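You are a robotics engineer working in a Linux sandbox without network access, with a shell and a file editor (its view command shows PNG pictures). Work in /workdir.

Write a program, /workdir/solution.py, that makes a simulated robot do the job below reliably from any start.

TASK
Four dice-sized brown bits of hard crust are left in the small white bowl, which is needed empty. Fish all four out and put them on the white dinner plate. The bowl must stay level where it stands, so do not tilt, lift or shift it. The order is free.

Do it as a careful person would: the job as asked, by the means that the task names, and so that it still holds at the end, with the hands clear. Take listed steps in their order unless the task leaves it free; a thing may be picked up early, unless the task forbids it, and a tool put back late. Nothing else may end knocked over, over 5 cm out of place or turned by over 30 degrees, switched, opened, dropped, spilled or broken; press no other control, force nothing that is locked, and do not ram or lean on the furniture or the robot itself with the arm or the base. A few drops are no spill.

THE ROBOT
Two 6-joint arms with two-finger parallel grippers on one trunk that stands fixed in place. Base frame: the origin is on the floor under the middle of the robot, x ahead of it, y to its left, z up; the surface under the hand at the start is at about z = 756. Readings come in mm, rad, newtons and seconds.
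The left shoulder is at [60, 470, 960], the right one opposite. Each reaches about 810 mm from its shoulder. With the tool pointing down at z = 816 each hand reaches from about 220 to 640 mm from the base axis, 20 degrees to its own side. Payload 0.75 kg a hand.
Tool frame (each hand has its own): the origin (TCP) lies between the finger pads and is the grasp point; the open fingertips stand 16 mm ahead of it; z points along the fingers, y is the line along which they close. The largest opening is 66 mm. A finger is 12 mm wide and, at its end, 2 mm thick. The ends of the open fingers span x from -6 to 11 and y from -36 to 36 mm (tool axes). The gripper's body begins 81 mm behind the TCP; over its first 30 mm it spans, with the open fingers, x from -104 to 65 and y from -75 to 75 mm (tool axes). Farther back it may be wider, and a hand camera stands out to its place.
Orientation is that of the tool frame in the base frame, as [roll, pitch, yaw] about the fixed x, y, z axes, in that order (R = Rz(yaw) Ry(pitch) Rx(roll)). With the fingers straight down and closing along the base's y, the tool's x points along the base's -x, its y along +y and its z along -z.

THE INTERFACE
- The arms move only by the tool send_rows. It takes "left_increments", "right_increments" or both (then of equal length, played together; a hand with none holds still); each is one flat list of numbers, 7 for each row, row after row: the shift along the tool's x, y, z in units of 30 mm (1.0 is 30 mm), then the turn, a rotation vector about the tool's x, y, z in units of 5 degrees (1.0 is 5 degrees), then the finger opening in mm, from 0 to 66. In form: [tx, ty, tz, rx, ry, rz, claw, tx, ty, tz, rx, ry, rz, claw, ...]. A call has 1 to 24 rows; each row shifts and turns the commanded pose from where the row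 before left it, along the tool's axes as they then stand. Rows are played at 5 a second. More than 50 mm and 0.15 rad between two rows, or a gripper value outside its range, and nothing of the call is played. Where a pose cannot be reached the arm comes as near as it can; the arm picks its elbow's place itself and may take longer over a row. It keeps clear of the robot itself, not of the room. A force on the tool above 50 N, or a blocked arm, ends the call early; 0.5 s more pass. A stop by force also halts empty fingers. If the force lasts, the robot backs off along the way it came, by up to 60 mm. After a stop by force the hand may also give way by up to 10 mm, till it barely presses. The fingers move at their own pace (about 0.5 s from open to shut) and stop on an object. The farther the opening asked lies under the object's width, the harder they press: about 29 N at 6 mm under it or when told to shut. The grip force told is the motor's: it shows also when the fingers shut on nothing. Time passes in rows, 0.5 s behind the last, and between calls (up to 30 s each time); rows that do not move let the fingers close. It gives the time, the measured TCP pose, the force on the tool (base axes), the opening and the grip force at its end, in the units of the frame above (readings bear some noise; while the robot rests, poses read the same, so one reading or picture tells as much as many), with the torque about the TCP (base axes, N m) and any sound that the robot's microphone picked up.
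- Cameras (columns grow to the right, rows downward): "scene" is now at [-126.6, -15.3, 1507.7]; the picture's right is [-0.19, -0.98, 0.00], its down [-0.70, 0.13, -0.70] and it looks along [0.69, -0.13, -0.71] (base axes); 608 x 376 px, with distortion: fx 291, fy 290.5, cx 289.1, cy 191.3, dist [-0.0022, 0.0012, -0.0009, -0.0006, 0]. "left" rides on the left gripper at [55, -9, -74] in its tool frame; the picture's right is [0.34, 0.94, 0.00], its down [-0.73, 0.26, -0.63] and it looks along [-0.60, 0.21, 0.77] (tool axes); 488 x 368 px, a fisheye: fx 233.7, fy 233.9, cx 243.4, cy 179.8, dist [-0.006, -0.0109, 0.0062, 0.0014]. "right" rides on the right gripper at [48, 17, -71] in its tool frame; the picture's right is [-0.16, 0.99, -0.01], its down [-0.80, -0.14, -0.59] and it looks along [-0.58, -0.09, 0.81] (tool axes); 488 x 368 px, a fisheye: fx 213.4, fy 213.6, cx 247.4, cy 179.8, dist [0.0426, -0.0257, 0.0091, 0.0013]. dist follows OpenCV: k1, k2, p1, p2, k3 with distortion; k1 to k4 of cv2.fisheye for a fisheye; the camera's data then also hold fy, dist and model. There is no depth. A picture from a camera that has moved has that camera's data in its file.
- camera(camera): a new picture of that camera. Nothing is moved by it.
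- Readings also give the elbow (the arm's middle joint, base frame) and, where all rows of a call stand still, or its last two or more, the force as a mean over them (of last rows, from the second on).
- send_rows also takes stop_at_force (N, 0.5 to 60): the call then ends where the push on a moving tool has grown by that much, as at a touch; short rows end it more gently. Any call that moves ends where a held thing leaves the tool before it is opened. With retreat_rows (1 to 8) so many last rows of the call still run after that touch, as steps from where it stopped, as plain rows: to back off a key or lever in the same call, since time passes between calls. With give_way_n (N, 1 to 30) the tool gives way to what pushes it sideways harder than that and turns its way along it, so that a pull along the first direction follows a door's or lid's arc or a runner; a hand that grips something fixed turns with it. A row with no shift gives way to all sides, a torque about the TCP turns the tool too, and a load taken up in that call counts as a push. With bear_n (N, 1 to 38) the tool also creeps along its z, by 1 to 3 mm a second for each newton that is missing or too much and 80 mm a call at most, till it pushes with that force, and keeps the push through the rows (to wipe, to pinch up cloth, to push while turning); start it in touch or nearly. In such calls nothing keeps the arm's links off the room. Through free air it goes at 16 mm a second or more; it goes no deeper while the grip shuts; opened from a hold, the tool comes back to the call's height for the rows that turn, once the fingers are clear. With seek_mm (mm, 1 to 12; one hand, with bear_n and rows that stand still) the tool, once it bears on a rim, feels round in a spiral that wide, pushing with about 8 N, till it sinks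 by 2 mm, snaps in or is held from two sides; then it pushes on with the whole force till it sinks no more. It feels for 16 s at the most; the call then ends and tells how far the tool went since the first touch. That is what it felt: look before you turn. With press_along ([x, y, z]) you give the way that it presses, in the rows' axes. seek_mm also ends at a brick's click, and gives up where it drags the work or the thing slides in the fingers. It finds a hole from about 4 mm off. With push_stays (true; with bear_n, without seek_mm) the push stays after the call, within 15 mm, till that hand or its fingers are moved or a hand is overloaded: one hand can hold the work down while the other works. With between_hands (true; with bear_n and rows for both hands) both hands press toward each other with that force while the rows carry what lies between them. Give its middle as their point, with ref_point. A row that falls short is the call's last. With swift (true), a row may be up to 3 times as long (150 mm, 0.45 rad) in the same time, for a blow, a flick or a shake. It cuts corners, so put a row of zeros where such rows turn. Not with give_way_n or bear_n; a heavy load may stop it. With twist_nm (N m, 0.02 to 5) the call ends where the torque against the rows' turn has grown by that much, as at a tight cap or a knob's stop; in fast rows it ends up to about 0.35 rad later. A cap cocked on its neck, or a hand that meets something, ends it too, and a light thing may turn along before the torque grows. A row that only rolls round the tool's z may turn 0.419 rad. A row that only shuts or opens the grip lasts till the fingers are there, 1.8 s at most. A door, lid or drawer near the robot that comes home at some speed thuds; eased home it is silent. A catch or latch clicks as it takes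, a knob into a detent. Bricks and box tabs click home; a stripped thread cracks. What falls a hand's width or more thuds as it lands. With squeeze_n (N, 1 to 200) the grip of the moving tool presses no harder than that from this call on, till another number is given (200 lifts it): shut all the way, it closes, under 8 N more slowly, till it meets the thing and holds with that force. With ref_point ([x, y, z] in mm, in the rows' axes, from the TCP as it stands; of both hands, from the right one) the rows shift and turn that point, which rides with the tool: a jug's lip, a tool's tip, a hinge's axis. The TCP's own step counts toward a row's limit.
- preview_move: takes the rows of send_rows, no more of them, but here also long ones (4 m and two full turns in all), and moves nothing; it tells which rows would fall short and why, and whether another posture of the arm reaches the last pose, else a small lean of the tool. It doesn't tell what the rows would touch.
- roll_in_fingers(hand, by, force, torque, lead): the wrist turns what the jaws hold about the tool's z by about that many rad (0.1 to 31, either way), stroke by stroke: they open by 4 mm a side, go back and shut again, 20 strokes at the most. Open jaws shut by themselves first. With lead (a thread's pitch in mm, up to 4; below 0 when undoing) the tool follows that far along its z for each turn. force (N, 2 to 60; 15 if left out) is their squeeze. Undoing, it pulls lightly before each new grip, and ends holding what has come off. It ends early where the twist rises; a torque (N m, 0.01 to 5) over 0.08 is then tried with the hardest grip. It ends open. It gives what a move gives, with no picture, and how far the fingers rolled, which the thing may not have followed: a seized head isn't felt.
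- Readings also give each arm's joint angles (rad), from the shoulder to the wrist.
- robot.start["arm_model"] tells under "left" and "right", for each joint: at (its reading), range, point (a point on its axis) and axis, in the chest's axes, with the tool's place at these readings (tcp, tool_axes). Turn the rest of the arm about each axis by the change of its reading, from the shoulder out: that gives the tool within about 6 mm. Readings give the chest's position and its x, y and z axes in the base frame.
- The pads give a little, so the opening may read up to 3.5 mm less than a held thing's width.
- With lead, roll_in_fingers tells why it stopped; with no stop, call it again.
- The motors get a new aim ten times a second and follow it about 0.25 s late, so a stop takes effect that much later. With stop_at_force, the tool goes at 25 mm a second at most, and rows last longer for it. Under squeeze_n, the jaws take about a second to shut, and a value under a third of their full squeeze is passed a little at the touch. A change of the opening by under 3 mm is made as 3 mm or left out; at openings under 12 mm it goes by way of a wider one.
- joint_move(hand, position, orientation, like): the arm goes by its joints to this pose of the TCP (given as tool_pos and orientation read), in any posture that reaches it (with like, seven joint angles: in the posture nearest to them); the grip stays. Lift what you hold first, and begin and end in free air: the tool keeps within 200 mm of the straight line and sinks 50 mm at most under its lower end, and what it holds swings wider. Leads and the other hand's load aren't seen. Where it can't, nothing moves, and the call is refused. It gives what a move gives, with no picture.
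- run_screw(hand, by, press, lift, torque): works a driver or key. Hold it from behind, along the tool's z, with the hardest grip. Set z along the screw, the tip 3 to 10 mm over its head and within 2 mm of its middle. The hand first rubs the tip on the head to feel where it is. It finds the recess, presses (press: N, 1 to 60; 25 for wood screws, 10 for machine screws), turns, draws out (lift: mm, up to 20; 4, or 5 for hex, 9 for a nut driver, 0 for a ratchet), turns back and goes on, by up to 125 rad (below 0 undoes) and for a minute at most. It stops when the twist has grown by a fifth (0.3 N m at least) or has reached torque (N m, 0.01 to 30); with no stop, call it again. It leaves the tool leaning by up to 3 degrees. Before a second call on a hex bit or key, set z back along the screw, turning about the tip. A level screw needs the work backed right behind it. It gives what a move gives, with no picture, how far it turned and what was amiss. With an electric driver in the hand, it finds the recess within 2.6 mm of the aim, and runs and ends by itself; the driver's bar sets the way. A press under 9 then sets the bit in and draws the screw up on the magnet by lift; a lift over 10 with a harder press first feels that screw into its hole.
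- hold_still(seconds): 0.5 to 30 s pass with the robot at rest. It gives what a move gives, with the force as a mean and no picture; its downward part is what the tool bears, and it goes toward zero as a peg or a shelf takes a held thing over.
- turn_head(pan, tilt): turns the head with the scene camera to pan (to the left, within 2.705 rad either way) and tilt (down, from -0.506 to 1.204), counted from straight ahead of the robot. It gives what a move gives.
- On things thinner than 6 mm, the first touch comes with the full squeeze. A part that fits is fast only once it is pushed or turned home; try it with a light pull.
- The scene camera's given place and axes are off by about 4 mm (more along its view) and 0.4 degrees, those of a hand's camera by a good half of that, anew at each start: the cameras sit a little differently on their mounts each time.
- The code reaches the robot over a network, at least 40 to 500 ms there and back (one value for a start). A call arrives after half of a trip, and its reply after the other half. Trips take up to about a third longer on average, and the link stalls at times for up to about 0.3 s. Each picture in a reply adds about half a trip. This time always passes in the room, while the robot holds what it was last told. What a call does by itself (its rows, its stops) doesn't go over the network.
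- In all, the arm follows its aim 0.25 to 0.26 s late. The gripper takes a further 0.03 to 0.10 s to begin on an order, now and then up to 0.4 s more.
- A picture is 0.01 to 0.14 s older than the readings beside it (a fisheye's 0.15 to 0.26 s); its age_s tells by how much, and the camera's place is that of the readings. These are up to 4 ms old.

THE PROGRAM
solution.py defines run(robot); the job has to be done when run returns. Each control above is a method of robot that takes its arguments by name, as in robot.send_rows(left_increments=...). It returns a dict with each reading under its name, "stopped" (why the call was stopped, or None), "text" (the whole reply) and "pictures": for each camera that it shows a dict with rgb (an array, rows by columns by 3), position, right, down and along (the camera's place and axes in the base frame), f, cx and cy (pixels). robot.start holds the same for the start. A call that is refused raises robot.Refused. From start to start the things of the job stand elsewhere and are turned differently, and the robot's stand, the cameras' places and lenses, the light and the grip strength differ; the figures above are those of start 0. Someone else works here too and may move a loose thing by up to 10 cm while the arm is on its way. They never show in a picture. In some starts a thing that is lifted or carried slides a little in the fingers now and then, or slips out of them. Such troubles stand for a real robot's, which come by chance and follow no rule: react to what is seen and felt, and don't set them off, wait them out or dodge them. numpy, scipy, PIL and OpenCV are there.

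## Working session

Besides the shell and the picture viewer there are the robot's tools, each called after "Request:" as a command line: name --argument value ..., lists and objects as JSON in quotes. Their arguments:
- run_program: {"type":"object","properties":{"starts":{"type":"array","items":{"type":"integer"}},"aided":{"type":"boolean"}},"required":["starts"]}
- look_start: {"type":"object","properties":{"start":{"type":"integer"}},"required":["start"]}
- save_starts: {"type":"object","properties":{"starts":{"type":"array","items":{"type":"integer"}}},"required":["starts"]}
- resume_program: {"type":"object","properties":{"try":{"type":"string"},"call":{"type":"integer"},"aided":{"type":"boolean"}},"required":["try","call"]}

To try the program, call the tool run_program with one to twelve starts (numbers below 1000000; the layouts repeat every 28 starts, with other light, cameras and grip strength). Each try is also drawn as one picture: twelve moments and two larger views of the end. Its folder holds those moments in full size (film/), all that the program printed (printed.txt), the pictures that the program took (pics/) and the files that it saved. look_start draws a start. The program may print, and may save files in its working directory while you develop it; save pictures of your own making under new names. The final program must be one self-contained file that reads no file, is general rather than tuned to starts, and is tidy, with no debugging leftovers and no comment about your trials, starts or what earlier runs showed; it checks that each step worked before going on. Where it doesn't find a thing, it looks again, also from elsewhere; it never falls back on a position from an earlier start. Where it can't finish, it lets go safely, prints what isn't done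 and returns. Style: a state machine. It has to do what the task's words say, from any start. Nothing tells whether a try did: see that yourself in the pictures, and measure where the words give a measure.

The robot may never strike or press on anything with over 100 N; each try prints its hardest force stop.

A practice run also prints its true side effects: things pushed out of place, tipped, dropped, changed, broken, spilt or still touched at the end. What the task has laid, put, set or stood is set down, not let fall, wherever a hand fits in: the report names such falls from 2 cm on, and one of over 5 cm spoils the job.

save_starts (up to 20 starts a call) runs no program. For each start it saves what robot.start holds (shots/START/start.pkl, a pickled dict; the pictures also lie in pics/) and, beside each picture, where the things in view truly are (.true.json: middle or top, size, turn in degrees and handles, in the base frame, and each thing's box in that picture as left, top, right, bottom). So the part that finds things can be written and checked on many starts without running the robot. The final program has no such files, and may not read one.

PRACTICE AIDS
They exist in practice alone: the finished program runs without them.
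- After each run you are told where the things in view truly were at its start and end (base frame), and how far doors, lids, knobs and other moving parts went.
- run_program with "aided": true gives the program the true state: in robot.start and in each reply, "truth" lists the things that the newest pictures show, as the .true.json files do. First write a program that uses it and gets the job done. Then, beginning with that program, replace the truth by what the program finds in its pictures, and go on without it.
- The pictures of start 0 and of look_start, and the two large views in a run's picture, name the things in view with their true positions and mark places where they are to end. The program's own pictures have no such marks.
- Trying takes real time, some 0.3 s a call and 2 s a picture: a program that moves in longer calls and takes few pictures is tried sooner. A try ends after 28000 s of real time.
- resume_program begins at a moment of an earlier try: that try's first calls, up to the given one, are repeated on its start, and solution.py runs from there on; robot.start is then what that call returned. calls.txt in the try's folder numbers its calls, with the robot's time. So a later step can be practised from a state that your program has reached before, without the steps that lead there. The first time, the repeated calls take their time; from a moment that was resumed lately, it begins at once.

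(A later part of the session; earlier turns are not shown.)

View /tmp/s.png

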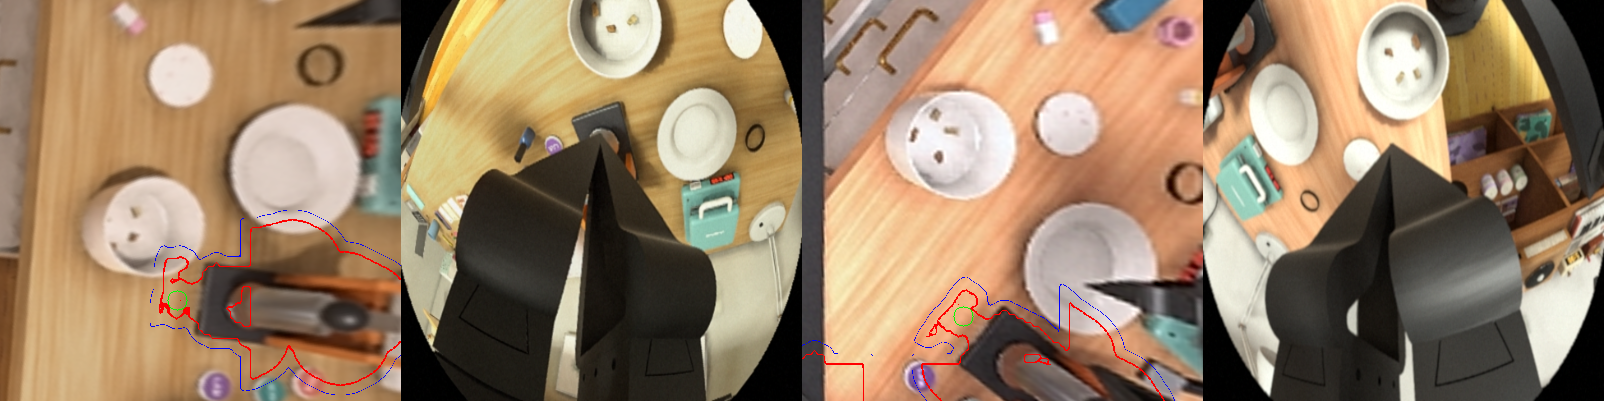

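```bash
cd /workdir && wc -l src/*.py dev.py exp10.py && cat src/a_head.py src/b_geometry.py
```

```text
   50 src/a_head.py
  114 src/b_geometry.py
  219 src/c_vision.py
  302 src/d_arm.py
  134 src/e_plan.py
  351 src/f_job.py
  102 dev.py
   30 exp10.py
 1302 total
"""Fish four bits of crust out of a small bowl and set them down on a dinner plate.

The scene camera finds the two dishes; the hand camera then measures the bowl and
guides the fingertips to each bit. Floors are found by touch. Lengths are in mm and
angles in rad throughout.
"""
from collections import Counter
from dataclasses import dataclass, replace
from enum import Enum, auto
from functools import cache

import cv2
import numpy as np
from scipy import ndimage
from scipy.optimize import least_squares
from scipy.spatial.transform import Rotation

# The robot.
JOINTS = [0, 1, 3, 4, 5, 6]
SHOULDER, ELBOW, WRIST = 1, 2, [3, 4]
JITTER = np.array([2.0, 3.0, 5.0, 2.5, 3.5, 3.0]) / 1000
LEAST_ELBOW_BEND = 0.68
MOST_ROLL = 2.8
TIP = np.array([3.0, 0.0, 16.0])
WIDE_OPEN = 66.0
# The fingers do not follow a smaller change of their opening.
LEAST_STROKE = 3.6
PINCH_FORCE = 4.5
# Sections of a finger: height over its tip, back edge, front edge, thickness.
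FINGER = np.array([(0, -5, 5.5, 1.2), (45, -24, 15.5, 22.2), (52, -27, 22, 25.3), (58, -30, 25, 25.3),
                   (68, -30, 23, 25.3), (90, -30, 20, 25.3)])
# Half the outline of the hand's underside (camera, rail, bracket), from the fingertips in tool axes.
PALM = np.array([(64, 0, -80), (64, 30, -80), (22, 35, -95), (22, 75, -95), (-35, 75, -95),
                 (-42, 35, -97), (-48, 35, -112), (-120, 35, -112), (-120, 0, -112)])

# Rough sizes, which serve only to begin the search.
TABLE = 760.0
BOWL_RADIUS = 69.0
BOWL_SHAPE = 0.83
PLATE_RADIUS = 92.0
PLATE_HEIGHT = 24.0
CHINA = 6.5
LIP = 3.0
BITS = 4
BIT_HEIGHT = 8.0
BIT_AREA = 170.0
# The height allowed for bulky things that stand near the dishes, and how far they may overhang.
TALL = 260.0
OVERHANG = 58.0
DARK = 65


# ---------------------------------------------------------------- geometry

def unit(angle):
    return np.stack([np.cos(angle), np.sin(angle)], -1)


def bearing(vector):
    return np.arctan2(vector[..., 1], vector[..., 0])


def length(vector):
    return np.linalg.norm(vector, axis=-1)


def wrap(angle):
    return (angle + np.pi) % (2 * np.pi) - np.pi


def at_height(xy, z):
    xy = np.asarray(xy, float)
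    return np.concatenate([xy, np.broadcast_to(z, xy.shape[:-1])[..., None]], -1)


def grid(centre, half, step):
    axis = np.arange(-half, half + step / 2, step)
    return np.stack(np.meshgrid(axis, axis), -1) + centre


def disc(centre, radius, step):
    points = grid(centre, step * (radius // step), step).reshape(-1, 2)
    return points[length(points - centre) <= radius]


def turn(vector):
    return Rotation.from_rotvec(vector).as_matrix()


def turn_vector(matrix):
    return Rotation.from_matrix(matrix).as_rotvec()


def leaning(lean):
    """The turn that tips the upright toward lean, by the angle that is its length."""
    return turn(np.cross([0, 0, 1], at_height(lean, 0)))


def pointing_down(heading, lean=(0.0, 0.0)):
    """Tool axes with the hand camera looking along heading and the wrist leant toward lean."""
    return leaning(lean) @ turn(np.multiply.outer(heading, [0, 0, 1])) @ np.diag([-1.0, 1.0, -1.0])


@dataclass
class Pose:
    """Where the middle of the fingertips is, and the tool's axes; or a whole stack of both."""
    tip: np.ndarray
    axes: np.ndarray

    def __getitem__(self, index):
        return Pose(self.tip[index], self.axes[index])

    @property
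    def xy(self):
        return self.tip[..., :2]

    @property
    def z(self):
        return self.tip[..., 2]

    @property
    def lean(self):
        up = -self.axes[:, 2]
        return unit(bearing(up)) * np.arctan2(length(up[:2]), up[2])

    @property
    def heading(self):
        return bearing(-leaning(-self.lean) @ self.axes[:, 0])

    def place(self, points):
        return self.tip[..., None, :] + points @ np.swapaxes(self.axes, -1, -2)

    def at(self, z):
        return Pose(at_height(self.xy, z), self.axes)

    def angle_to(self, other):
        return np.arccos(np.clip(((self.axes * other.axes).sum((-1, -2)) - 1) / 2, -1, 1))

    def toward(self, other, part):
        return Pose(self.tip + part * (other.tip - self.tip),
                    self.axes @ turn(part * turn_vector(self.axes.T @ other.axes)))


def finger_corners(opening, heights):
    """Corners of the fingers' sections in tool axes, by finger and height; the outer two come last."""
    back, front, thick = (np.interp(heights, FINGER[:, 0], column) for column in FINGER.T[1:])
    one = np.stack([np.stack([x, opening / 2 + y, -heights], -1)
                    for y in (0 * thick, thick) for x in (back, front)], 1)
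    return np.array([one * [1, -1, 1], one])


def fingertips(opening):
    return finger_corners(opening, np.zeros(1)).reshape(-1, 3)


def finger_edges(opening):
    return finger_corners(opening, np.r_[0:36:12, 36:72:5, 75.0])[:, :, 2:].reshape(-1, 3)


@cache
def palm_edges():
    half = np.concatenate([np.linspace(a, b, int(length(b - a) / 12) + 1, endpoint=False)
                           for a, b in zip(PALM, PALM[1:])])
    return np.concatenate([half, half * [1, -1, 1]])
```

```bash
cd /workdir && cat src/c_vision.py
```

```text
# ---------------------------------------------------------------- vision

class View:
    """One picture with its camera model."""

    def __init__(self, picture):
        rgb = np.asarray(picture["rgb"], np.float32)
        self.position = np.array(picture["position"], float)
        axes = np.array([picture["right"], picture["down"], picture["along"]], float).T
        self.axes = Rotation.from_matrix(axes).as_matrix()
        self.focal = np.array([picture["f"], picture.get("fy", picture["f"])], float)
        self.middle = np.array([picture["cx"], picture["cy"]], float)
        self.dist = np.array(picture.get("dist", np.zeros(5)), float)
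        self.fisheye = picture.get("model") == "fisheye"
        self.colour = np.log(cv2.GaussianBlur(rgb, (0, 0), 0.7) + 8)
        self.pale = self.colour @ np.float32([-0.5, -0.5, 1])
        self.light = rgb.max(2)
        self.hidden = np.float32(cv2.blur(self.light, (5, 5)) < 10)

    def project(self, points):
        x, y, z = np.moveaxis((points - self.position) @ self.axes, -1, 0)
        k = self.dist
        if self.fisheye:
            off = np.hypot(x, y) + 1e-9
            angle = np.arctan2(off, z)
            scale = angle * np.polyval([k[3], k[2], k[1], k[0], 1], angle ** 2) / off
            flat = [x * scale, y * scale]
        else:
            z = np.maximum(z, np.hypot(x, y) / 3 + 1e-9)
            x, y = x / z, y / z
            r2 = x * x + y * y
            scale = np.polyval([k[4], k[1], k[0], 1], r2)
            flat = [x * scale + 2 * k[2] * x * y + k[3] * (r2 + 2 * x * x),
                    y * scale + 2 * k[3] * x * y + k[2] * (r2 + 2 * y * y)]
        return np.stack(flat, -1) * self.focal + self.middle

    def pixel_size(self, point):
        return length(point - self.position) / self.focal[0]

    def shows(self, pixels):
        return sample(self.hidden, pixels, 1.0) < 0.5


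def sample(image, pixels, outside=None):
    mode = {"mode": "nearest"} if outside is None else {"mode": "constant", "cval": outside}
    return ndimage.map_coordinates(image, [pixels[..., 1], pixels[..., 0]], order=1, **mode)


def round_kernel(size):
    return cv2.getStructuringElement(cv2.MORPH_ELLIPSE, (int(size) | 1,) * 2)


def finger_mask(view, pose, opening):
    mask = np.zeros(view.light.shape, np.uint8)
    for sections in view.project(pose.place(finger_corners(opening, np.linspace(0, 90, 15)))):
        for pair in zip(sections, sections[1:]):
            cv2.fillConvexPoly(mask, cv2.convexHull(np.int32(np.concatenate(pair) * 16)), 1, shift=4)
    return np.float32(mask)


def finger_evidence(view, pose, opening, shifts):
    """How well the outline of the fingertips lies on dark-to-light edges, for each shift in pixels."""
    mask = cv2.GaussianBlur(finger_mask(view, pose, opening), (0, 0), 1.2)
    points = np.argwhere(np.abs(mask - 0.5) < 0.18)[:, ::-1]
    points = points[length(points[:, None] - view.project(pose.place(fingertips(opening)))).min(1) < 16]
    inward = unit(bearing(np.stack([sample(slope, points) for slope in np.gradient(mask)[::-1]], -1)))
    inner, outer = (sample(view.colour.mean(2), shifts[:, None] + points + gap * inward) for gap in (1.7, -0.7))
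    return np.tanh((outer - inner) / 0.5).mean(1)


@dataclass
class Dish:
    """A round white dish; wall is the height of its upright side as a part of the radius."""
    xy: np.ndarray
    radius: float
    rim: float
    floor: float
    wall: float
    quality: float = 0.0

    def holds(self, xy):
        return length(xy - self.xy) < self.radius

    def clearance(self, points, inside):
        """How far points are from the wall, for a hand that reaches inside or beside it."""
        out, over = length(points[..., :2] - self.xy), points[..., 2] - self.rim - LIP
        beside = np.where(inside, self.radius - CHINA + 0.04 * np.minimum(over, 0) - out, out - self.radius)
        return np.where(over > 0, np.hypot(np.maximum(beside, 0), over), beside).min(-1)


def outline(view, dish, xy, radius, count):
    """Directions, scales and heights of the dish's outline: its rim, or its foot where the wall shows."""
    out = unit(np.linspace(0, 2 * np.pi, count, endpoint=False))
    beyond = (view.position[:2] - xy) @ out.T - radius
    drop = dish.wall * radius
    foot = beyond * drop > 0.03 * radius * (view.position[2] - dish.rim)
    return out, np.where(foot, 0.97, 1.0), np.where(foot, dish.rim - drop, dish.rim)


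def outline_score(view, dish, centres, radius):
    out, scale, z = outline(view, dish, centres, radius, 32)
    inner, outer = (view.project(at_height(centres[:, None] + out * (radius * scale + gap)[..., None], z))
                    for gap in (-8, 8))
    seen = view.shows(inner) & view.shows(outer)
    white, light = sample(view.pale, inner), sample(view.light, inner)
    edge = white - sample(view.pale, outer) - 0.5 * np.abs(white - np.median(white, axis=1, keepdims=True))
    counts = seen & (light > 0.4 * np.median(view.light[view.light > DARK]))
    return (np.clip(edge / 0.12, -0.3, 1) * counts).sum(1) / np.maximum(seen.sum(1), 14)


def rim_edges(view, dish, reach):
    """Where white ends, on spokes across the outline; also how many spokes are in view."""
    out, scale, z = outline(view, dish, dish.xy, dish.radius, 120)
    pixel = view.pixel_size(at_height(dish.xy, dish.rim))
    radii = dish.radius * scale[:, None] + np.arange(-reach - 3 * pixel, reach + 3 * pixel, pixel / 4)
    pixels = view.project(at_height(dish.xy + out[:, None] * radii[..., None], z[:, None]))
    fall = -16 * ndimage.gaussian_filter1d(sample(view.pale, pixels), 4, axis=1, order=1, mode="nearest")
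    best = np.arange(len(out)), np.argmax(fall, axis=1)
    seen = ndimage.minimum_filter1d(view.shows(pixels), 17, axis=1)[best]
    good = seen & (fall[best] > 0.06) & (sample(view.light, pixels[:, 0]) > DARK)
    return (dish.xy + out * radii[best][:, None])[good], scale[good], seen.sum()


def fit_dish(view, dish, resize):
    pixel = view.pixel_size(at_height(dish.xy, dish.rim))
    for reach in (10, 6, 3):
        points, scale, seen = rim_edges(view, dish, reach)
        if len(points) < 16:
            return replace(dish, quality=0.0)
        fit = least_squares(lambda v: length(points - dish.xy - v[:2]) - (dish.radius + v[2:].sum()) * scale,
                            np.zeros(2 + resize), loss="cauchy", f_scale=max(pixel, reach / 4))
        quality = np.sum(np.abs(fit.fun) < 1.5 + pixel) / max(seen, 48)
        dish = replace(dish, xy=dish.xy + fit.x[:2], radius=dish.radius + fit.x[2:].sum(), quality=quality)
    return dish


def find_dish(view, dish, centres, spread=0.0):
    """The best match for the dish round the given centres, its size free by the part spread; or None."""
    radii = np.unique(dish.radius * (1 + spread * np.array([-0.5, 0, 0.5])))
    scores = np.array([outline_score(view, dish, centres, radius) for radius in radii])
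    score, size = scores.max(0), scores.argmax(0)
    found, merit = None, 0.0
    for _ in range(4):
        best = np.argmax(score)
        if score[best] < 0.25:
            break
        fit = fit_dish(view, replace(dish, xy=centres[best], radius=radii[size[best]]), spread > 0)
        if abs(fit.radius / dish.radius - 1) <= spread and fit.quality > 0.45 and fit.quality * score[best] > merit:
            found, merit = fit, fit.quality * score[best]
        score[length(centres - centres[best]) < dish.radius / 2] = 0
    return found


def has_moved(view, dish):
    points, _, seen = rim_edges(view, dish, 12)
    return seen > 12 and len(points) < 0.5 * seen


@dataclass
class Bit:
    """The points of a bit's footprint."""
    points: np.ndarray

    @property
    def xy(self):
        return self.points.mean(0)

    @property
    def direction(self):
        _, (first, second), angle = cv2.minAreaRect(np.float32(self.points))
        box = np.radians(angle + 90 * (second > first))
        spread = bearing(np.linalg.eigh(np.cov(self.points.T))[1][:, 1])
        return bearing(unit(2 * box) + unit(2 * spread)) / 2

    def between_fingers(self, frame):
        """The middle and the width of the part that lies between fingers which close along frame[1]."""
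        along, across = frame @ (self.points - self.xy).T
        across = across[np.abs(along) < 7]
        return self.xy + frame[1] * (across.max() + across.min()) / 2, np.ptp(across) + 1.2


def split_bits(mask, xy, step):
    """The patches of a mask; one that is too large for a single bit is cut across its length."""
    labels, count = ndimage.label(mask)
    bits = []
    for label in range(1, count + 1):
        patch = Bit(xy[labels == label])
        size = len(patch.points) * step ** 2 / BIT_AREA
        if 0.25 < size < BITS + 1:
            order = np.argsort(patch.points @ unit(patch.direction))
            bits += [Bit(part) for part in np.array_split(patch.points[order], max(int(size + 0.4), 1))]
    return bits


def find_bits(view, image, centre, radius, floor):
    """Small patches that are low in the image; a footprint is what the outlines at two heights share."""
    step = 0.5
    xy = grid(centre, radius, step)
    low, high = (view.project(at_height(xy, floor + part * BIT_HEIGHT)) for part in (0.3, 0.7))
    level = np.maximum(sample(image, low), sample(image, high))
    seen = view.shows(low) & (length(xy - centre) < radius)
    smooth = np.float32(np.where(seen, ndimage.uniform_filter(level, 5), -9))
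    depth = (cv2.morphologyEx(smooth, cv2.MORPH_CLOSE, round_kernel(24 / step)) - level) * seen
    peak = ndimage.maximum_filter(ndimage.uniform_filter(depth, 9), 17)
    mask = ndimage.binary_fill_holes((depth > 0.5 * peak) & (peak > 0.14))
    return split_bits(ndimage.binary_opening(mask, iterations=3), xy, step)


def bits_in(view, dish, floor):
    """Brown things on white china."""
    bits = find_bits(view, view.pale, dish.xy, dish.radius - 9, floor)
    return [bit for bit in bits if length(bit.xy - dish.xy) < dish.radius - 13]


def bits_on_table(view, centre, radius, table):
    """Small dark brown things with bare table all round them."""
    return find_bits(view, view.colour[..., :2].mean(2), centre, radius, table)
```

```bash
cd /workdir && cat src/d_arm.py src/e_plan.py
```

```text
# ---------------------------------------------------------------- the arm

class Interrupted(Exception):
    """A move ended early or could not be made."""


class Kinematics:
    """The arm's links as the robot describes them, and the tilt of the hand that its motors miss."""

    def __init__(self, start, side):
        model = start["arm_model"][side]
        chest, chest_axes = np.array(start["chest position"]), np.array(start["chest axes"])
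        self.zero = np.array(model["at"])[JOINTS]
        self.limits = np.array(model["range"])[JOINTS]
        self.limits[ELBOW, 0] = LEAST_ELBOW_BEND / 2
        self.points = np.array(model["point"])[JOINTS] @ chest_axes + chest
        self.directions = np.array(model["axis"])[JOINTS] @ chest_axes
        self.directions /= length(self.directions)[:, None]
        self.axes = Rotation.from_matrix((np.array(model["tool_axes"]) @ chest_axes).T).as_matrix()
        self.tip = np.array(model["tcp"]) @ chest_axes + chest + self.axes @ TIP
        stretched, points, _ = self.chain(np.array([0, 0, LEAST_ELBOW_BEND, 0, 0, 0]))
        self.shoulder = at_height(points[0, :2], points[1, 2])
        self.reach = length(points[4] - self.shoulder)
        self.hand_length = length(stretched.tip - points[4])
        self.tilt = np.zeros(2)

    def chain(self, joints):
        rotation, shift, points, directions = np.eye(3), np.zeros(3), [], []
        steps = turn(self.directions * (joints - self.zero)[:, None])
        for point, direction, step in zip(self.points, self.directions, steps):
            points.append(rotation @ point + shift)
            directions.append(rotation @ direction)
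            shift = shift + rotation @ (point - step @ point)
            rotation = rotation @ step
        return Pose(rotation @ self.tip + shift, rotation @ self.axes), np.array(points), np.array(directions)

    def solve(self, goal, joints):
        """Joint angles for a pose, near the given ones; None where it is out of reach."""
        for _ in range(40):
            pose, points, directions = self.chain(joints)
            error = np.r_[goal.tip - pose.tip, turn_vector(goal.axes @ pose.axes.T)]
            jacobian = np.c_[np.cross(directions, pose.tip - points), directions].T
            change = np.linalg.lstsq(jacobian, error, rcond=None)[0]
            size = np.abs(change).max()
            if size < 1e-5:
                return joints
            joints = np.clip(joints + change * min(1, 0.4 / size), *self.limits.T)
        return None

    def outward(self, xy):
        return bearing(xy - self.shoulder[:2])

    def tilt_axes(self, xy):
        return unit(self.outward(xy) + np.array([0, np.pi / 2]))

    def unseen_turn(self, xy):
        return leaning(self.tilt @ self.tilt_axes(xy))

    def overreach(self, pose):
        wrist = pose.tip - self.hand_length * pose.axes[..., 2]
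        return length(wrist - self.shoulder) - self.hand_length * self.tilt[0] - self.reach

    def within_reach(self, pose, ahead=0.0):
        """The pose leant toward the shoulder as far as the arm's length asks, about a point ahead of the tips."""
        pivot, inward = pose.tip + ahead * pose.axes[:, 2], -unit(self.outward(pose.xy))
        for _ in range(16):
            excess = min(self.overreach(pose) / (self.hand_length + ahead), 0.1)
            if excess < 0.001:
                break
            axes = leaning(excess * inward) @ pose.axes
            pose = Pose(pivot - ahead * axes[:, 2], axes)
        return pose

    def upright(self, xy, z, heading, ahead=0.0):
        outward = self.outward(xy)
        heading = outward + np.clip(wrap(heading - outward), -MOST_ROLL, MOST_ROLL)
        return self.within_reach(Pose(at_height(xy, z), pointing_down(heading)), ahead)

    def roll(self, pose):
        return wrap(pose.heading - self.outward(pose.xy))

    def line(self, start, goal, parts):
        """Poses on the straight way, turning the way round that keeps the wrist off its stop."""
        first, last = (np.r_[pose.tip, self.roll(pose), pose.lean] for pose in (start, goal))
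        way = first + np.outer(parts, last - first)
        return Pose(way[:, :3], pointing_down(self.outward(way[:, :2]) + way[:, 3], way[:, 4:]))


class Friction:
    """Where the joints come to rest: at aim + lag turning forward, at aim + lag + play turning back.

    Both figures are refined from the readings by a small Kalman filter for each joint.
    """

    def __init__(self, model):
        self.model = model
        self.figures = np.array([[-3.3, 6.6], [-6, 43], [-11, 17], [-3, 6], [-3, 12], [-2.5, 5]]) / 1000
        spread = np.array([[3, 2], [6, 8], [7, 5], [3, 2], [4, 3], [3, 2]]) / 1000
        self.doubt = np.array([np.diag(row ** 2) for row in spread])

    def weights(self, joints, direction):
        wrist = self.model.chain(joints)[1][4]
        load = np.ones(6)
        load[SHOULDER] = 0.15 + 0.85 * length(wrist[:2] - self.model.shoulder[:2]) / 520
        return np.c_[np.ones(6), load * (1 - direction) / 2]

    def lag(self, joints, direction):
        return (self.weights(joints, direction) * self.figures).sum(1)

    def learn(self, joints, direction, surprise):
        weights = self.weights(joints, direction)
        for i in np.flatnonzero(direction):
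            self.doubt[i] += np.diag([0.4 * JITTER[i], 0.2 * JITTER[i]]) ** 2
            link = self.doubt[i] @ weights[i]
            variance = weights[i] @ link + JITTER[i] ** 2
            limit = 3 * np.sqrt(variance)
            self.figures[i] += link / variance * np.clip(surprise[i], -limit, limit)
            self.doubt[i] -= np.outer(link, link) / variance


@dataclass
class Shot:
    """A hand camera's picture with the readings that go with it."""
    picture: dict
    reading: Pose
    opening: float


class Arm:
    """One arm with its gripper and camera, corrected for friction and for the hand's tilt."""

    def __init__(self, robot, side):
        self.robot, self.side = robot, side
        self.model = Kinematics(robot.start, side)
        self.friction = Friction(self.model)
        self.reading, self.joints, self.opening, self.grip_force = self.read(robot.start)
        self.aim, self.aim_lost = self.joints.copy(), np.zeros(6, bool)
        self.direction = np.zeros(6)
        self.pressed = 0.0
        self.claw, self.pinching = WIDE_OPEN, False
        self.camera_shift, self.evidence = np.zeros(3), 0.0

    def read(self, reply):
        axes = Rotation.from_euler("xyz", reply[f"{self.side}_orientation"]).as_matrix()
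        pose = Pose(np.array(reply[f"{self.side}_tool_pos"]) + axes @ TIP, axes)
        joints = np.array(reply[f"{self.side}_joint angles"])[JOINTS]
        exact = self.model.solve(pose, joints)
        return (pose, joints if exact is None else exact,
                reply[f"{self.side}_opening"], reply[f"{self.side}_grip_force"])

    @property
    def pose(self):
        return Pose(self.reading.tip, self.model.unseen_turn(self.reading.xy) @ self.reading.axes)

    @property
    def holding(self):
        return self.pinching and self.grip_force > 0.8

    def shoot(self):
        """Takes a picture; where the fingers show in it tells how the camera sits on its mount."""
        shot = Shot(self.robot.camera(camera=self.side)["pictures"][self.side], self.reading, self.opening)
        if not self.pinching:
            view, shifts = View(shot.picture), disc(np.zeros(2), 20, 1.0)
            self.evidence += np.maximum(finger_evidence(view, self.reading, self.opening, shifts), 0) ** 2
            across = view.axes[:, :2] @ shifts[np.argmax(self.evidence)]
            self.camera_shift = -view.pixel_size(self.reading.tip) * across @ self.reading.axes
        return shot

    def develop(self, shot):
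        view, pose = View(shot.picture), shot.reading
        view.position += pose.axes @ self.camera_shift
        view.hidden = cv2.dilate(np.maximum(view.hidden, finger_mask(view, pose, shot.opening)), round_kernel(3))
        unseen = self.model.unseen_turn(pose.xy)
        view.position, view.axes = pose.tip + unseen @ (view.position - pose.tip), unseen @ view.axes
        return view

    def look(self):
        return self.develop(self.shoot())

    def play(self, aims, rest=0):
        rows, last = [], self.model.chain(self.aim)[0]
        for aim in aims:
            first, goal = last, self.model.chain(aim)[0]
            parts = int(max(length(goal.tip - first.tip) / 45, first.angle_to(goal) / 0.145)) + 1
            for part in range(1, parts + 1):
                pose = first.toward(goal, part / parts)
                shift = last.axes.T @ (pose.tip - last.tip - (pose.axes - last.axes) @ TIP)
                rows.append([*shift / 30, *np.degrees(turn_vector(last.axes.T @ pose.axes)) / 5, self.claw])
                last = pose
            self.aim = aim.copy()
        rows += [[0] * 6 + [self.claw]] * rest
        for first in range(0, len(rows), 24):
            numbers = [float(value) for row in rows[first:first + 24] for value in row]
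            try:
                reply = self.robot.send_rows(**{f"{self.side}_increments": numbers})
                self.reading, self.joints, self.opening, self.grip_force = self.read(reply)
                trouble = reply["stopped"] or next((key for key in reply if "out of reach" in key), None)
            except self.robot.Refused as refusal:
                trouble = f"refused: {refusal}"
            if trouble:
                self.aim, self.aim_lost[:], self.direction[:] = self.joints.copy(), True, 0
                raise Interrupted(trouble)

    def follow(self, path, rest, free):
        """Runs through a list of joint angles; free says that nothing can be touched on the way."""
        direction, turned_at, lag, aims = np.zeros(6), self.joints, self.joints - self.aim, []
        for joints in path:
            moves = np.abs(joints - turned_at) > 0.4 * JITTER
            direction = np.where(moves, np.sign(joints - turned_at), direction)
            turned_at = np.where(moves, joints, turned_at)
            lag = np.where(direction != 0, self.friction.lag(joints, direction), lag)
            aims.append(joints - lag)
        self.play(aims, rest)
        self.direction = np.where(direction != 0, direction, self.direction)
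        if free:
            surprise = self.joints - self.aim - self.friction.lag(self.joints, direction)
            found = self.aim_lost & (direction != 0)
            self.aim[found] += surprise[found]
            self.aim_lost &= ~found
            self.friction.learn(self.joints, direction * ~found, surprise)

    def move(self, goal, speed=120.0, rest=0, free=True, ceiling=None):
        """Goes straight to a pose; ceiling gives for each place the height to stay under."""
        model, start, joints, path = self.model, self.pose, self.joints, []
        angle = np.hypot(model.roll(goal) - model.roll(start), 2 * length(goal.lean - start.lean))
        count = int(5 * max(length(goal.tip - start.tip) / speed, angle / 0.6)) + 1
        for pose in model.line(start, goal, (1 - np.cos(np.pi * np.arange(1, count + 1) / count)) / 2):
            pose = model.within_reach(pose.at(min(pose.z, ceiling(pose.xy))) if ceiling else pose)
            joints = model.solve(Pose(pose.tip, model.unseen_turn(pose.xy).T @ pose.axes), joints)
            if joints is None:
                raise Interrupted("out of reach")
            path.append(joints)
        self.follow(path, rest, free)

    def rise(self, z, speed=120.0):
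        if self.pose.z < z - 5:
            self.move(self.model.within_reach(self.pose.at(z)), speed)

    def grip(self, opening):
        self.claw, self.pinching = float(min(opening, WIDE_OPEN)), False
        self.play([], rest=1)

    def pinch(self, width):
        """Closes a little farther each time till the fingers press; a hard grip would shoot the bit away."""
        for opening in np.arange(width, BIT_HEIGHT / 2, -0.9):
            if self.claw < opening + LEAST_STROKE:
                self.grip(self.claw + LEAST_STROKE)
            self.grip(opening)
            if self.grip_force > PINCH_FORCE:
                self.pinching = True
                break

    def levers(self):
        """How far the fingertips move for a turn of each joint."""
        pose, points, directions = self.model.chain(self.joints)
        return np.cross(directions, pose.tip - points)

    def nudge(self, lift, strain, xy=None):
        """A small step: the shoulder lifts the fingertips, the wrist steers them to xy, the elbow rests.

        strain says how far the shoulder's friction is taken up: 1 is about to rise, -1 about to sink.
        """
        levers, change, direction = self.levers(), np.zeros(6), self.direction.copy()
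        change[SHOULDER] = lift / levers[SHOULDER, 2]
        direction[[SHOULDER, ELBOW]] = strain * np.sign(levers[SHOULDER, 2]), 0
        if xy is not None:
            miss = xy - self.reading.xy
            for joint, angle in zip(WRIST, np.linalg.lstsq(levers[WRIST, :2].T, miss, rcond=0.2)[0]):
                if abs(angle) > JITTER[joint]:
                    change[joint], direction[joint] = 0.7 * angle, np.sign(angle)
        slack = self.friction.lag(self.joints, self.direction) - self.friction.lag(self.joints, direction)
        self.direction = direction
        self.play([self.aim + change + slack])

    def creep_down(self, xy, lowest, floor=0.0):
        """Steps down over xy; True if the hand is held up for longer than the shoulder's friction explains."""
        lever = -self.levers()[SHOULDER, 2]
        step = 1.4 * max(1, abs(lever) / 440) ** 2
        stalls, moving = 0, False
        self.nudge(0, -1, xy)
        while self.reading.z > lowest:
            before = self.joints
            self.nudge(-step, -1, None if stalls else xy)
            stalls = 0 if lever * (self.joints - before)[SHOULDER] > 0.35 * step else stalls + 1
            moving |= not stalls
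            if stalls >= (2 if moving or self.reading.z < floor else 4):
                self.pressed = 2 * step
                return True
        return False

    def lift_off(self, height):
        """Lifts the fingertips off what they touch with the shoulder alone, so that they do not scrape."""
        z = self.reading.z
        self.nudge(self.pressed + height, 0.6)
        self.pressed = 0.0
        for _ in range(12):
            if self.reading.z > z + height:
                break
            self.nudge(1.2 + height / 2, 0.6)
        self.direction[SHOULDER] = np.sign(self.direction[SHOULDER])


# ---------------------------------------------------------------- planning

def shortfall(value, wanted, scale):
    return (np.maximum(wanted - value, 0) / scale) ** 2


class Clutter:
    """Bulky things beyond the bowl that stay dark in all pictures. They are taken to be tall."""
    HALF, STEP = 480.0, 6.0

    def __init__(self, views, bowl, plate, table):
        self.centre, self.top = (bowl.xy + plate.xy) / 2, table + TALL
        xy, eye = grid(self.centre, self.HALF, self.STEP), views[0].position
        light = np.max([sample(view.light, view.project(at_height(xy, table)), 255) for view in views], axis=0)
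        dark = light < 0.5 * np.percentile(light[length(xy - self.centre) < 250], 70)
        dark &= (length(xy - eye[:2]) > length(bowl.xy - eye[:2]) + 20) & ~bowl.holds(xy) & ~plate.holds(xy)
        bulky = np.pad(ndimage.binary_opening(dark, round_kernel(5))[1:-1, 1:-1], 1, constant_values=True)
        self.distance = ndimage.distance_transform_edt(~bulky) * self.STEP
        # A part that overhangs can only be where the camera does not see through to something light.
        scales = 1 - np.linspace(0.6, 1, 5) * TALL / (eye[2] - table)
        aloft = np.min([scale * self.beside(eye[:2] + (xy - eye[:2]) / scale) for scale in scales], axis=0)
        self.distance = np.clip(aloft, self.distance - OVERHANG, self.distance)

    def beside(self, xy):
        return sample(self.distance, (xy - self.centre + self.HALF) / self.STEP)

    def clearance(self, points):
        return np.where(points[..., 2] > self.top, np.inf, self.beside(points[..., :2])).min(-1)


@dataclass
class Grasp:
    """A way to take a bit: the pose with a fingertip on the floor, and the opening to come down with."""
    bit: Bit
    floor: float
    pose: Pose
    width: float
    opening: float
    cost: float


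class Planner:
    """Chooses poses in which the whole hand keeps clear of the dishes and the clutter."""

    def __init__(self, arm, bowl, plate, clutter):
        self.arm, self.bowl, self.plate, self.clutter = arm, bowl, plate, clutter
        self.failures = []

    def room(self, poses, opening):
        fingers, palm = poses.place(finger_edges(opening)), poses.place(palm_edges())
        gaps = [palm[..., 2].min(-1) - self.plate.rim]
        for dish in (self.bowl, self.plate):
            gaps += [dish.clearance(fingers, dish.holds(poses.xy)[..., None]),
                     dish.clearance(palm, False)]
        return np.min(gaps, axis=0)

    def headroom(self, poses):
        edges = palm_edges()[::2]
        return self.clutter.clearance(poses.place(np.concatenate([edges, edges - [0, 0, 45]])))

    def pose_cost(self, poses, headings, opening):
        model = self.arm.model
        room, headroom = self.room(poses, opening), self.headroom(poses)
        roll = wrap(headings - model.outward(poses.xy))
        cost = (shortfall(room, 6, 1.5) + shortfall(headroom, 45, 12)
                + shortfall(-model.overreach(poses), 25, 20)
                + 0.25 * np.abs(roll - model.roll(self.arm.pose)))
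        possible = (room > 1) & (headroom > 18) & (np.abs(roll) < MOST_ROLL) & (model.overreach(poses) < 1)
        return np.where(possible, cost, np.inf)

    def grasp(self, bit, others, floor, stay=False):
        """The best way to take the bit, or None; stay asks for one near the hand's present turn."""
        leans = disc(np.zeros(2), 0.62, 0.05)
        leans = leans[np.abs(leans[:, 1]) < 0.21]
        near = np.concatenate([other.points[::7] for other in others] + [[bit.xy + 99]])
        failed = np.array([grasp.pose.heading for grasp in self.failures if length(grasp.bit.xy - bit.xy) < 20])
        best, direction = None, bit.direction
        for heading in self.arm.pose.heading + np.radians(np.arange(-15, 16, 5) if stay else np.arange(0, 360, 10)):
            frame = unit(heading + np.array([0, np.pi / 2]))
            xy, width = bit.between_fingers(frame)
            askew = abs(wrap(2 * (heading - direction))) / 2
            hold_cost = min((askew / 0.36) ** 2, 3.5 + ((np.pi / 2 - askew) / 0.28) ** 2)
            hold_cost += 6 * np.sum(np.cos(heading - failed) ** 2)
            lean_cost = (leans[:, 0] / 0.25) ** 2 + (leans[:, 1] * (width + 9) / 1.6) ** 2
            axes = pointing_down(heading, leans @ frame)
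            for spare in (13, 10, 7):
                opening = width + spare
                gap = np.max(np.abs((near - xy) @ frame.T) - [8, opening / 2 + 4], axis=1).min()
                cost = lean_cost + hold_cost + shortfall(spare, 13, 4) + shortfall(gap, 4, 2)
                worth = cost < (best.cost if best else np.inf)
                if worth.any():
                    dip = (fingertips(opening) @ axes[worth, 2].T).min(0)
                    poses = Pose(at_height(xy + 0.9 * BIT_HEIGHT * axes[worth, :2, 2], floor - dip), axes[worth])
                    cost = cost[worth] + self.pose_cost(poses, heading, opening)
                    cost[self.arm.model.overreach(poses.at(floor + 28)) > 0] = np.inf
                    if cost.min() < (best.cost if best else np.inf):
                        best = Grasp(bit, floor, poses[np.argmin(cost)], width, opening, cost.min())
        return best

    def route(self, goal, lowest):
        """The poses to pass on the way to the goal: round the clutter if that will do, else over it."""
        model, start = self.arm.model, self.arm.pose
        wanted = min(self.headroom(start), self.headroom(goal), 32) - 5
        across = unit(bearing(goal.xy - start.xy) + np.pi / 2)
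        for z in np.linspace(lowest, self.clutter.top, 7):
            first, last = (model.within_reach(pose.at(max(z, pose.z))) for pose in (start, goal))
            detours = [[model.within_reach(Pose((first.tip + last.tip) / 2 + at_height(side * across, 0), last.axes))]
                       for side in (0, 35, -35, 70, -70)]
            for detour in [[]] + detours:
                way = [first, *detour, last]
                if all(self.headroom(model.line(*leg, np.linspace(0, 1, 24))).min() > wanted for leg in zip(way, way[1:])):
                    return way[int(z < start.z + 8):-1] + [last] * int(z > goal.z + 8) + [goal]
        raise Interrupted("no clear way")

    def best_grasp(self, bits, floor):
        grasps = [self.grasp(bit, [other for other in bits if other is not bit], floor) for bit in bits]
        return min(filter(None, grasps), key=lambda grasp: grasp.cost, default=None)

    def placing(self, taken):
        """A pose on the flat of the plate, away from the places that are taken; or None."""
        model, plate = self.arm.model, self.plate
        headings = self.arm.pose.heading + np.radians(np.arange(0, 360, 10))
        best, least = None, np.inf
        for xy in disc(plate.xy, 0.34 * plate.radius, 6.0):
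            lean = model.upright(xy, plate.floor + 25, 0.0).lean
            poses = Pose(np.tile(at_height(xy, plate.floor), (len(headings), 1)), pointing_down(headings, lean))
            cost = (self.pose_cost(poses, headings, self.arm.opening) + (length(lean) / 0.3) ** 2
                    + ((length(xy - plate.xy) - 24) / 12) ** 2
                    + sum(shortfall(length(xy - other), 36, 4) for other in taken))
            if cost.min() < least:
                best, least = poses[np.argmin(cost)], cost.min()
        return best
```

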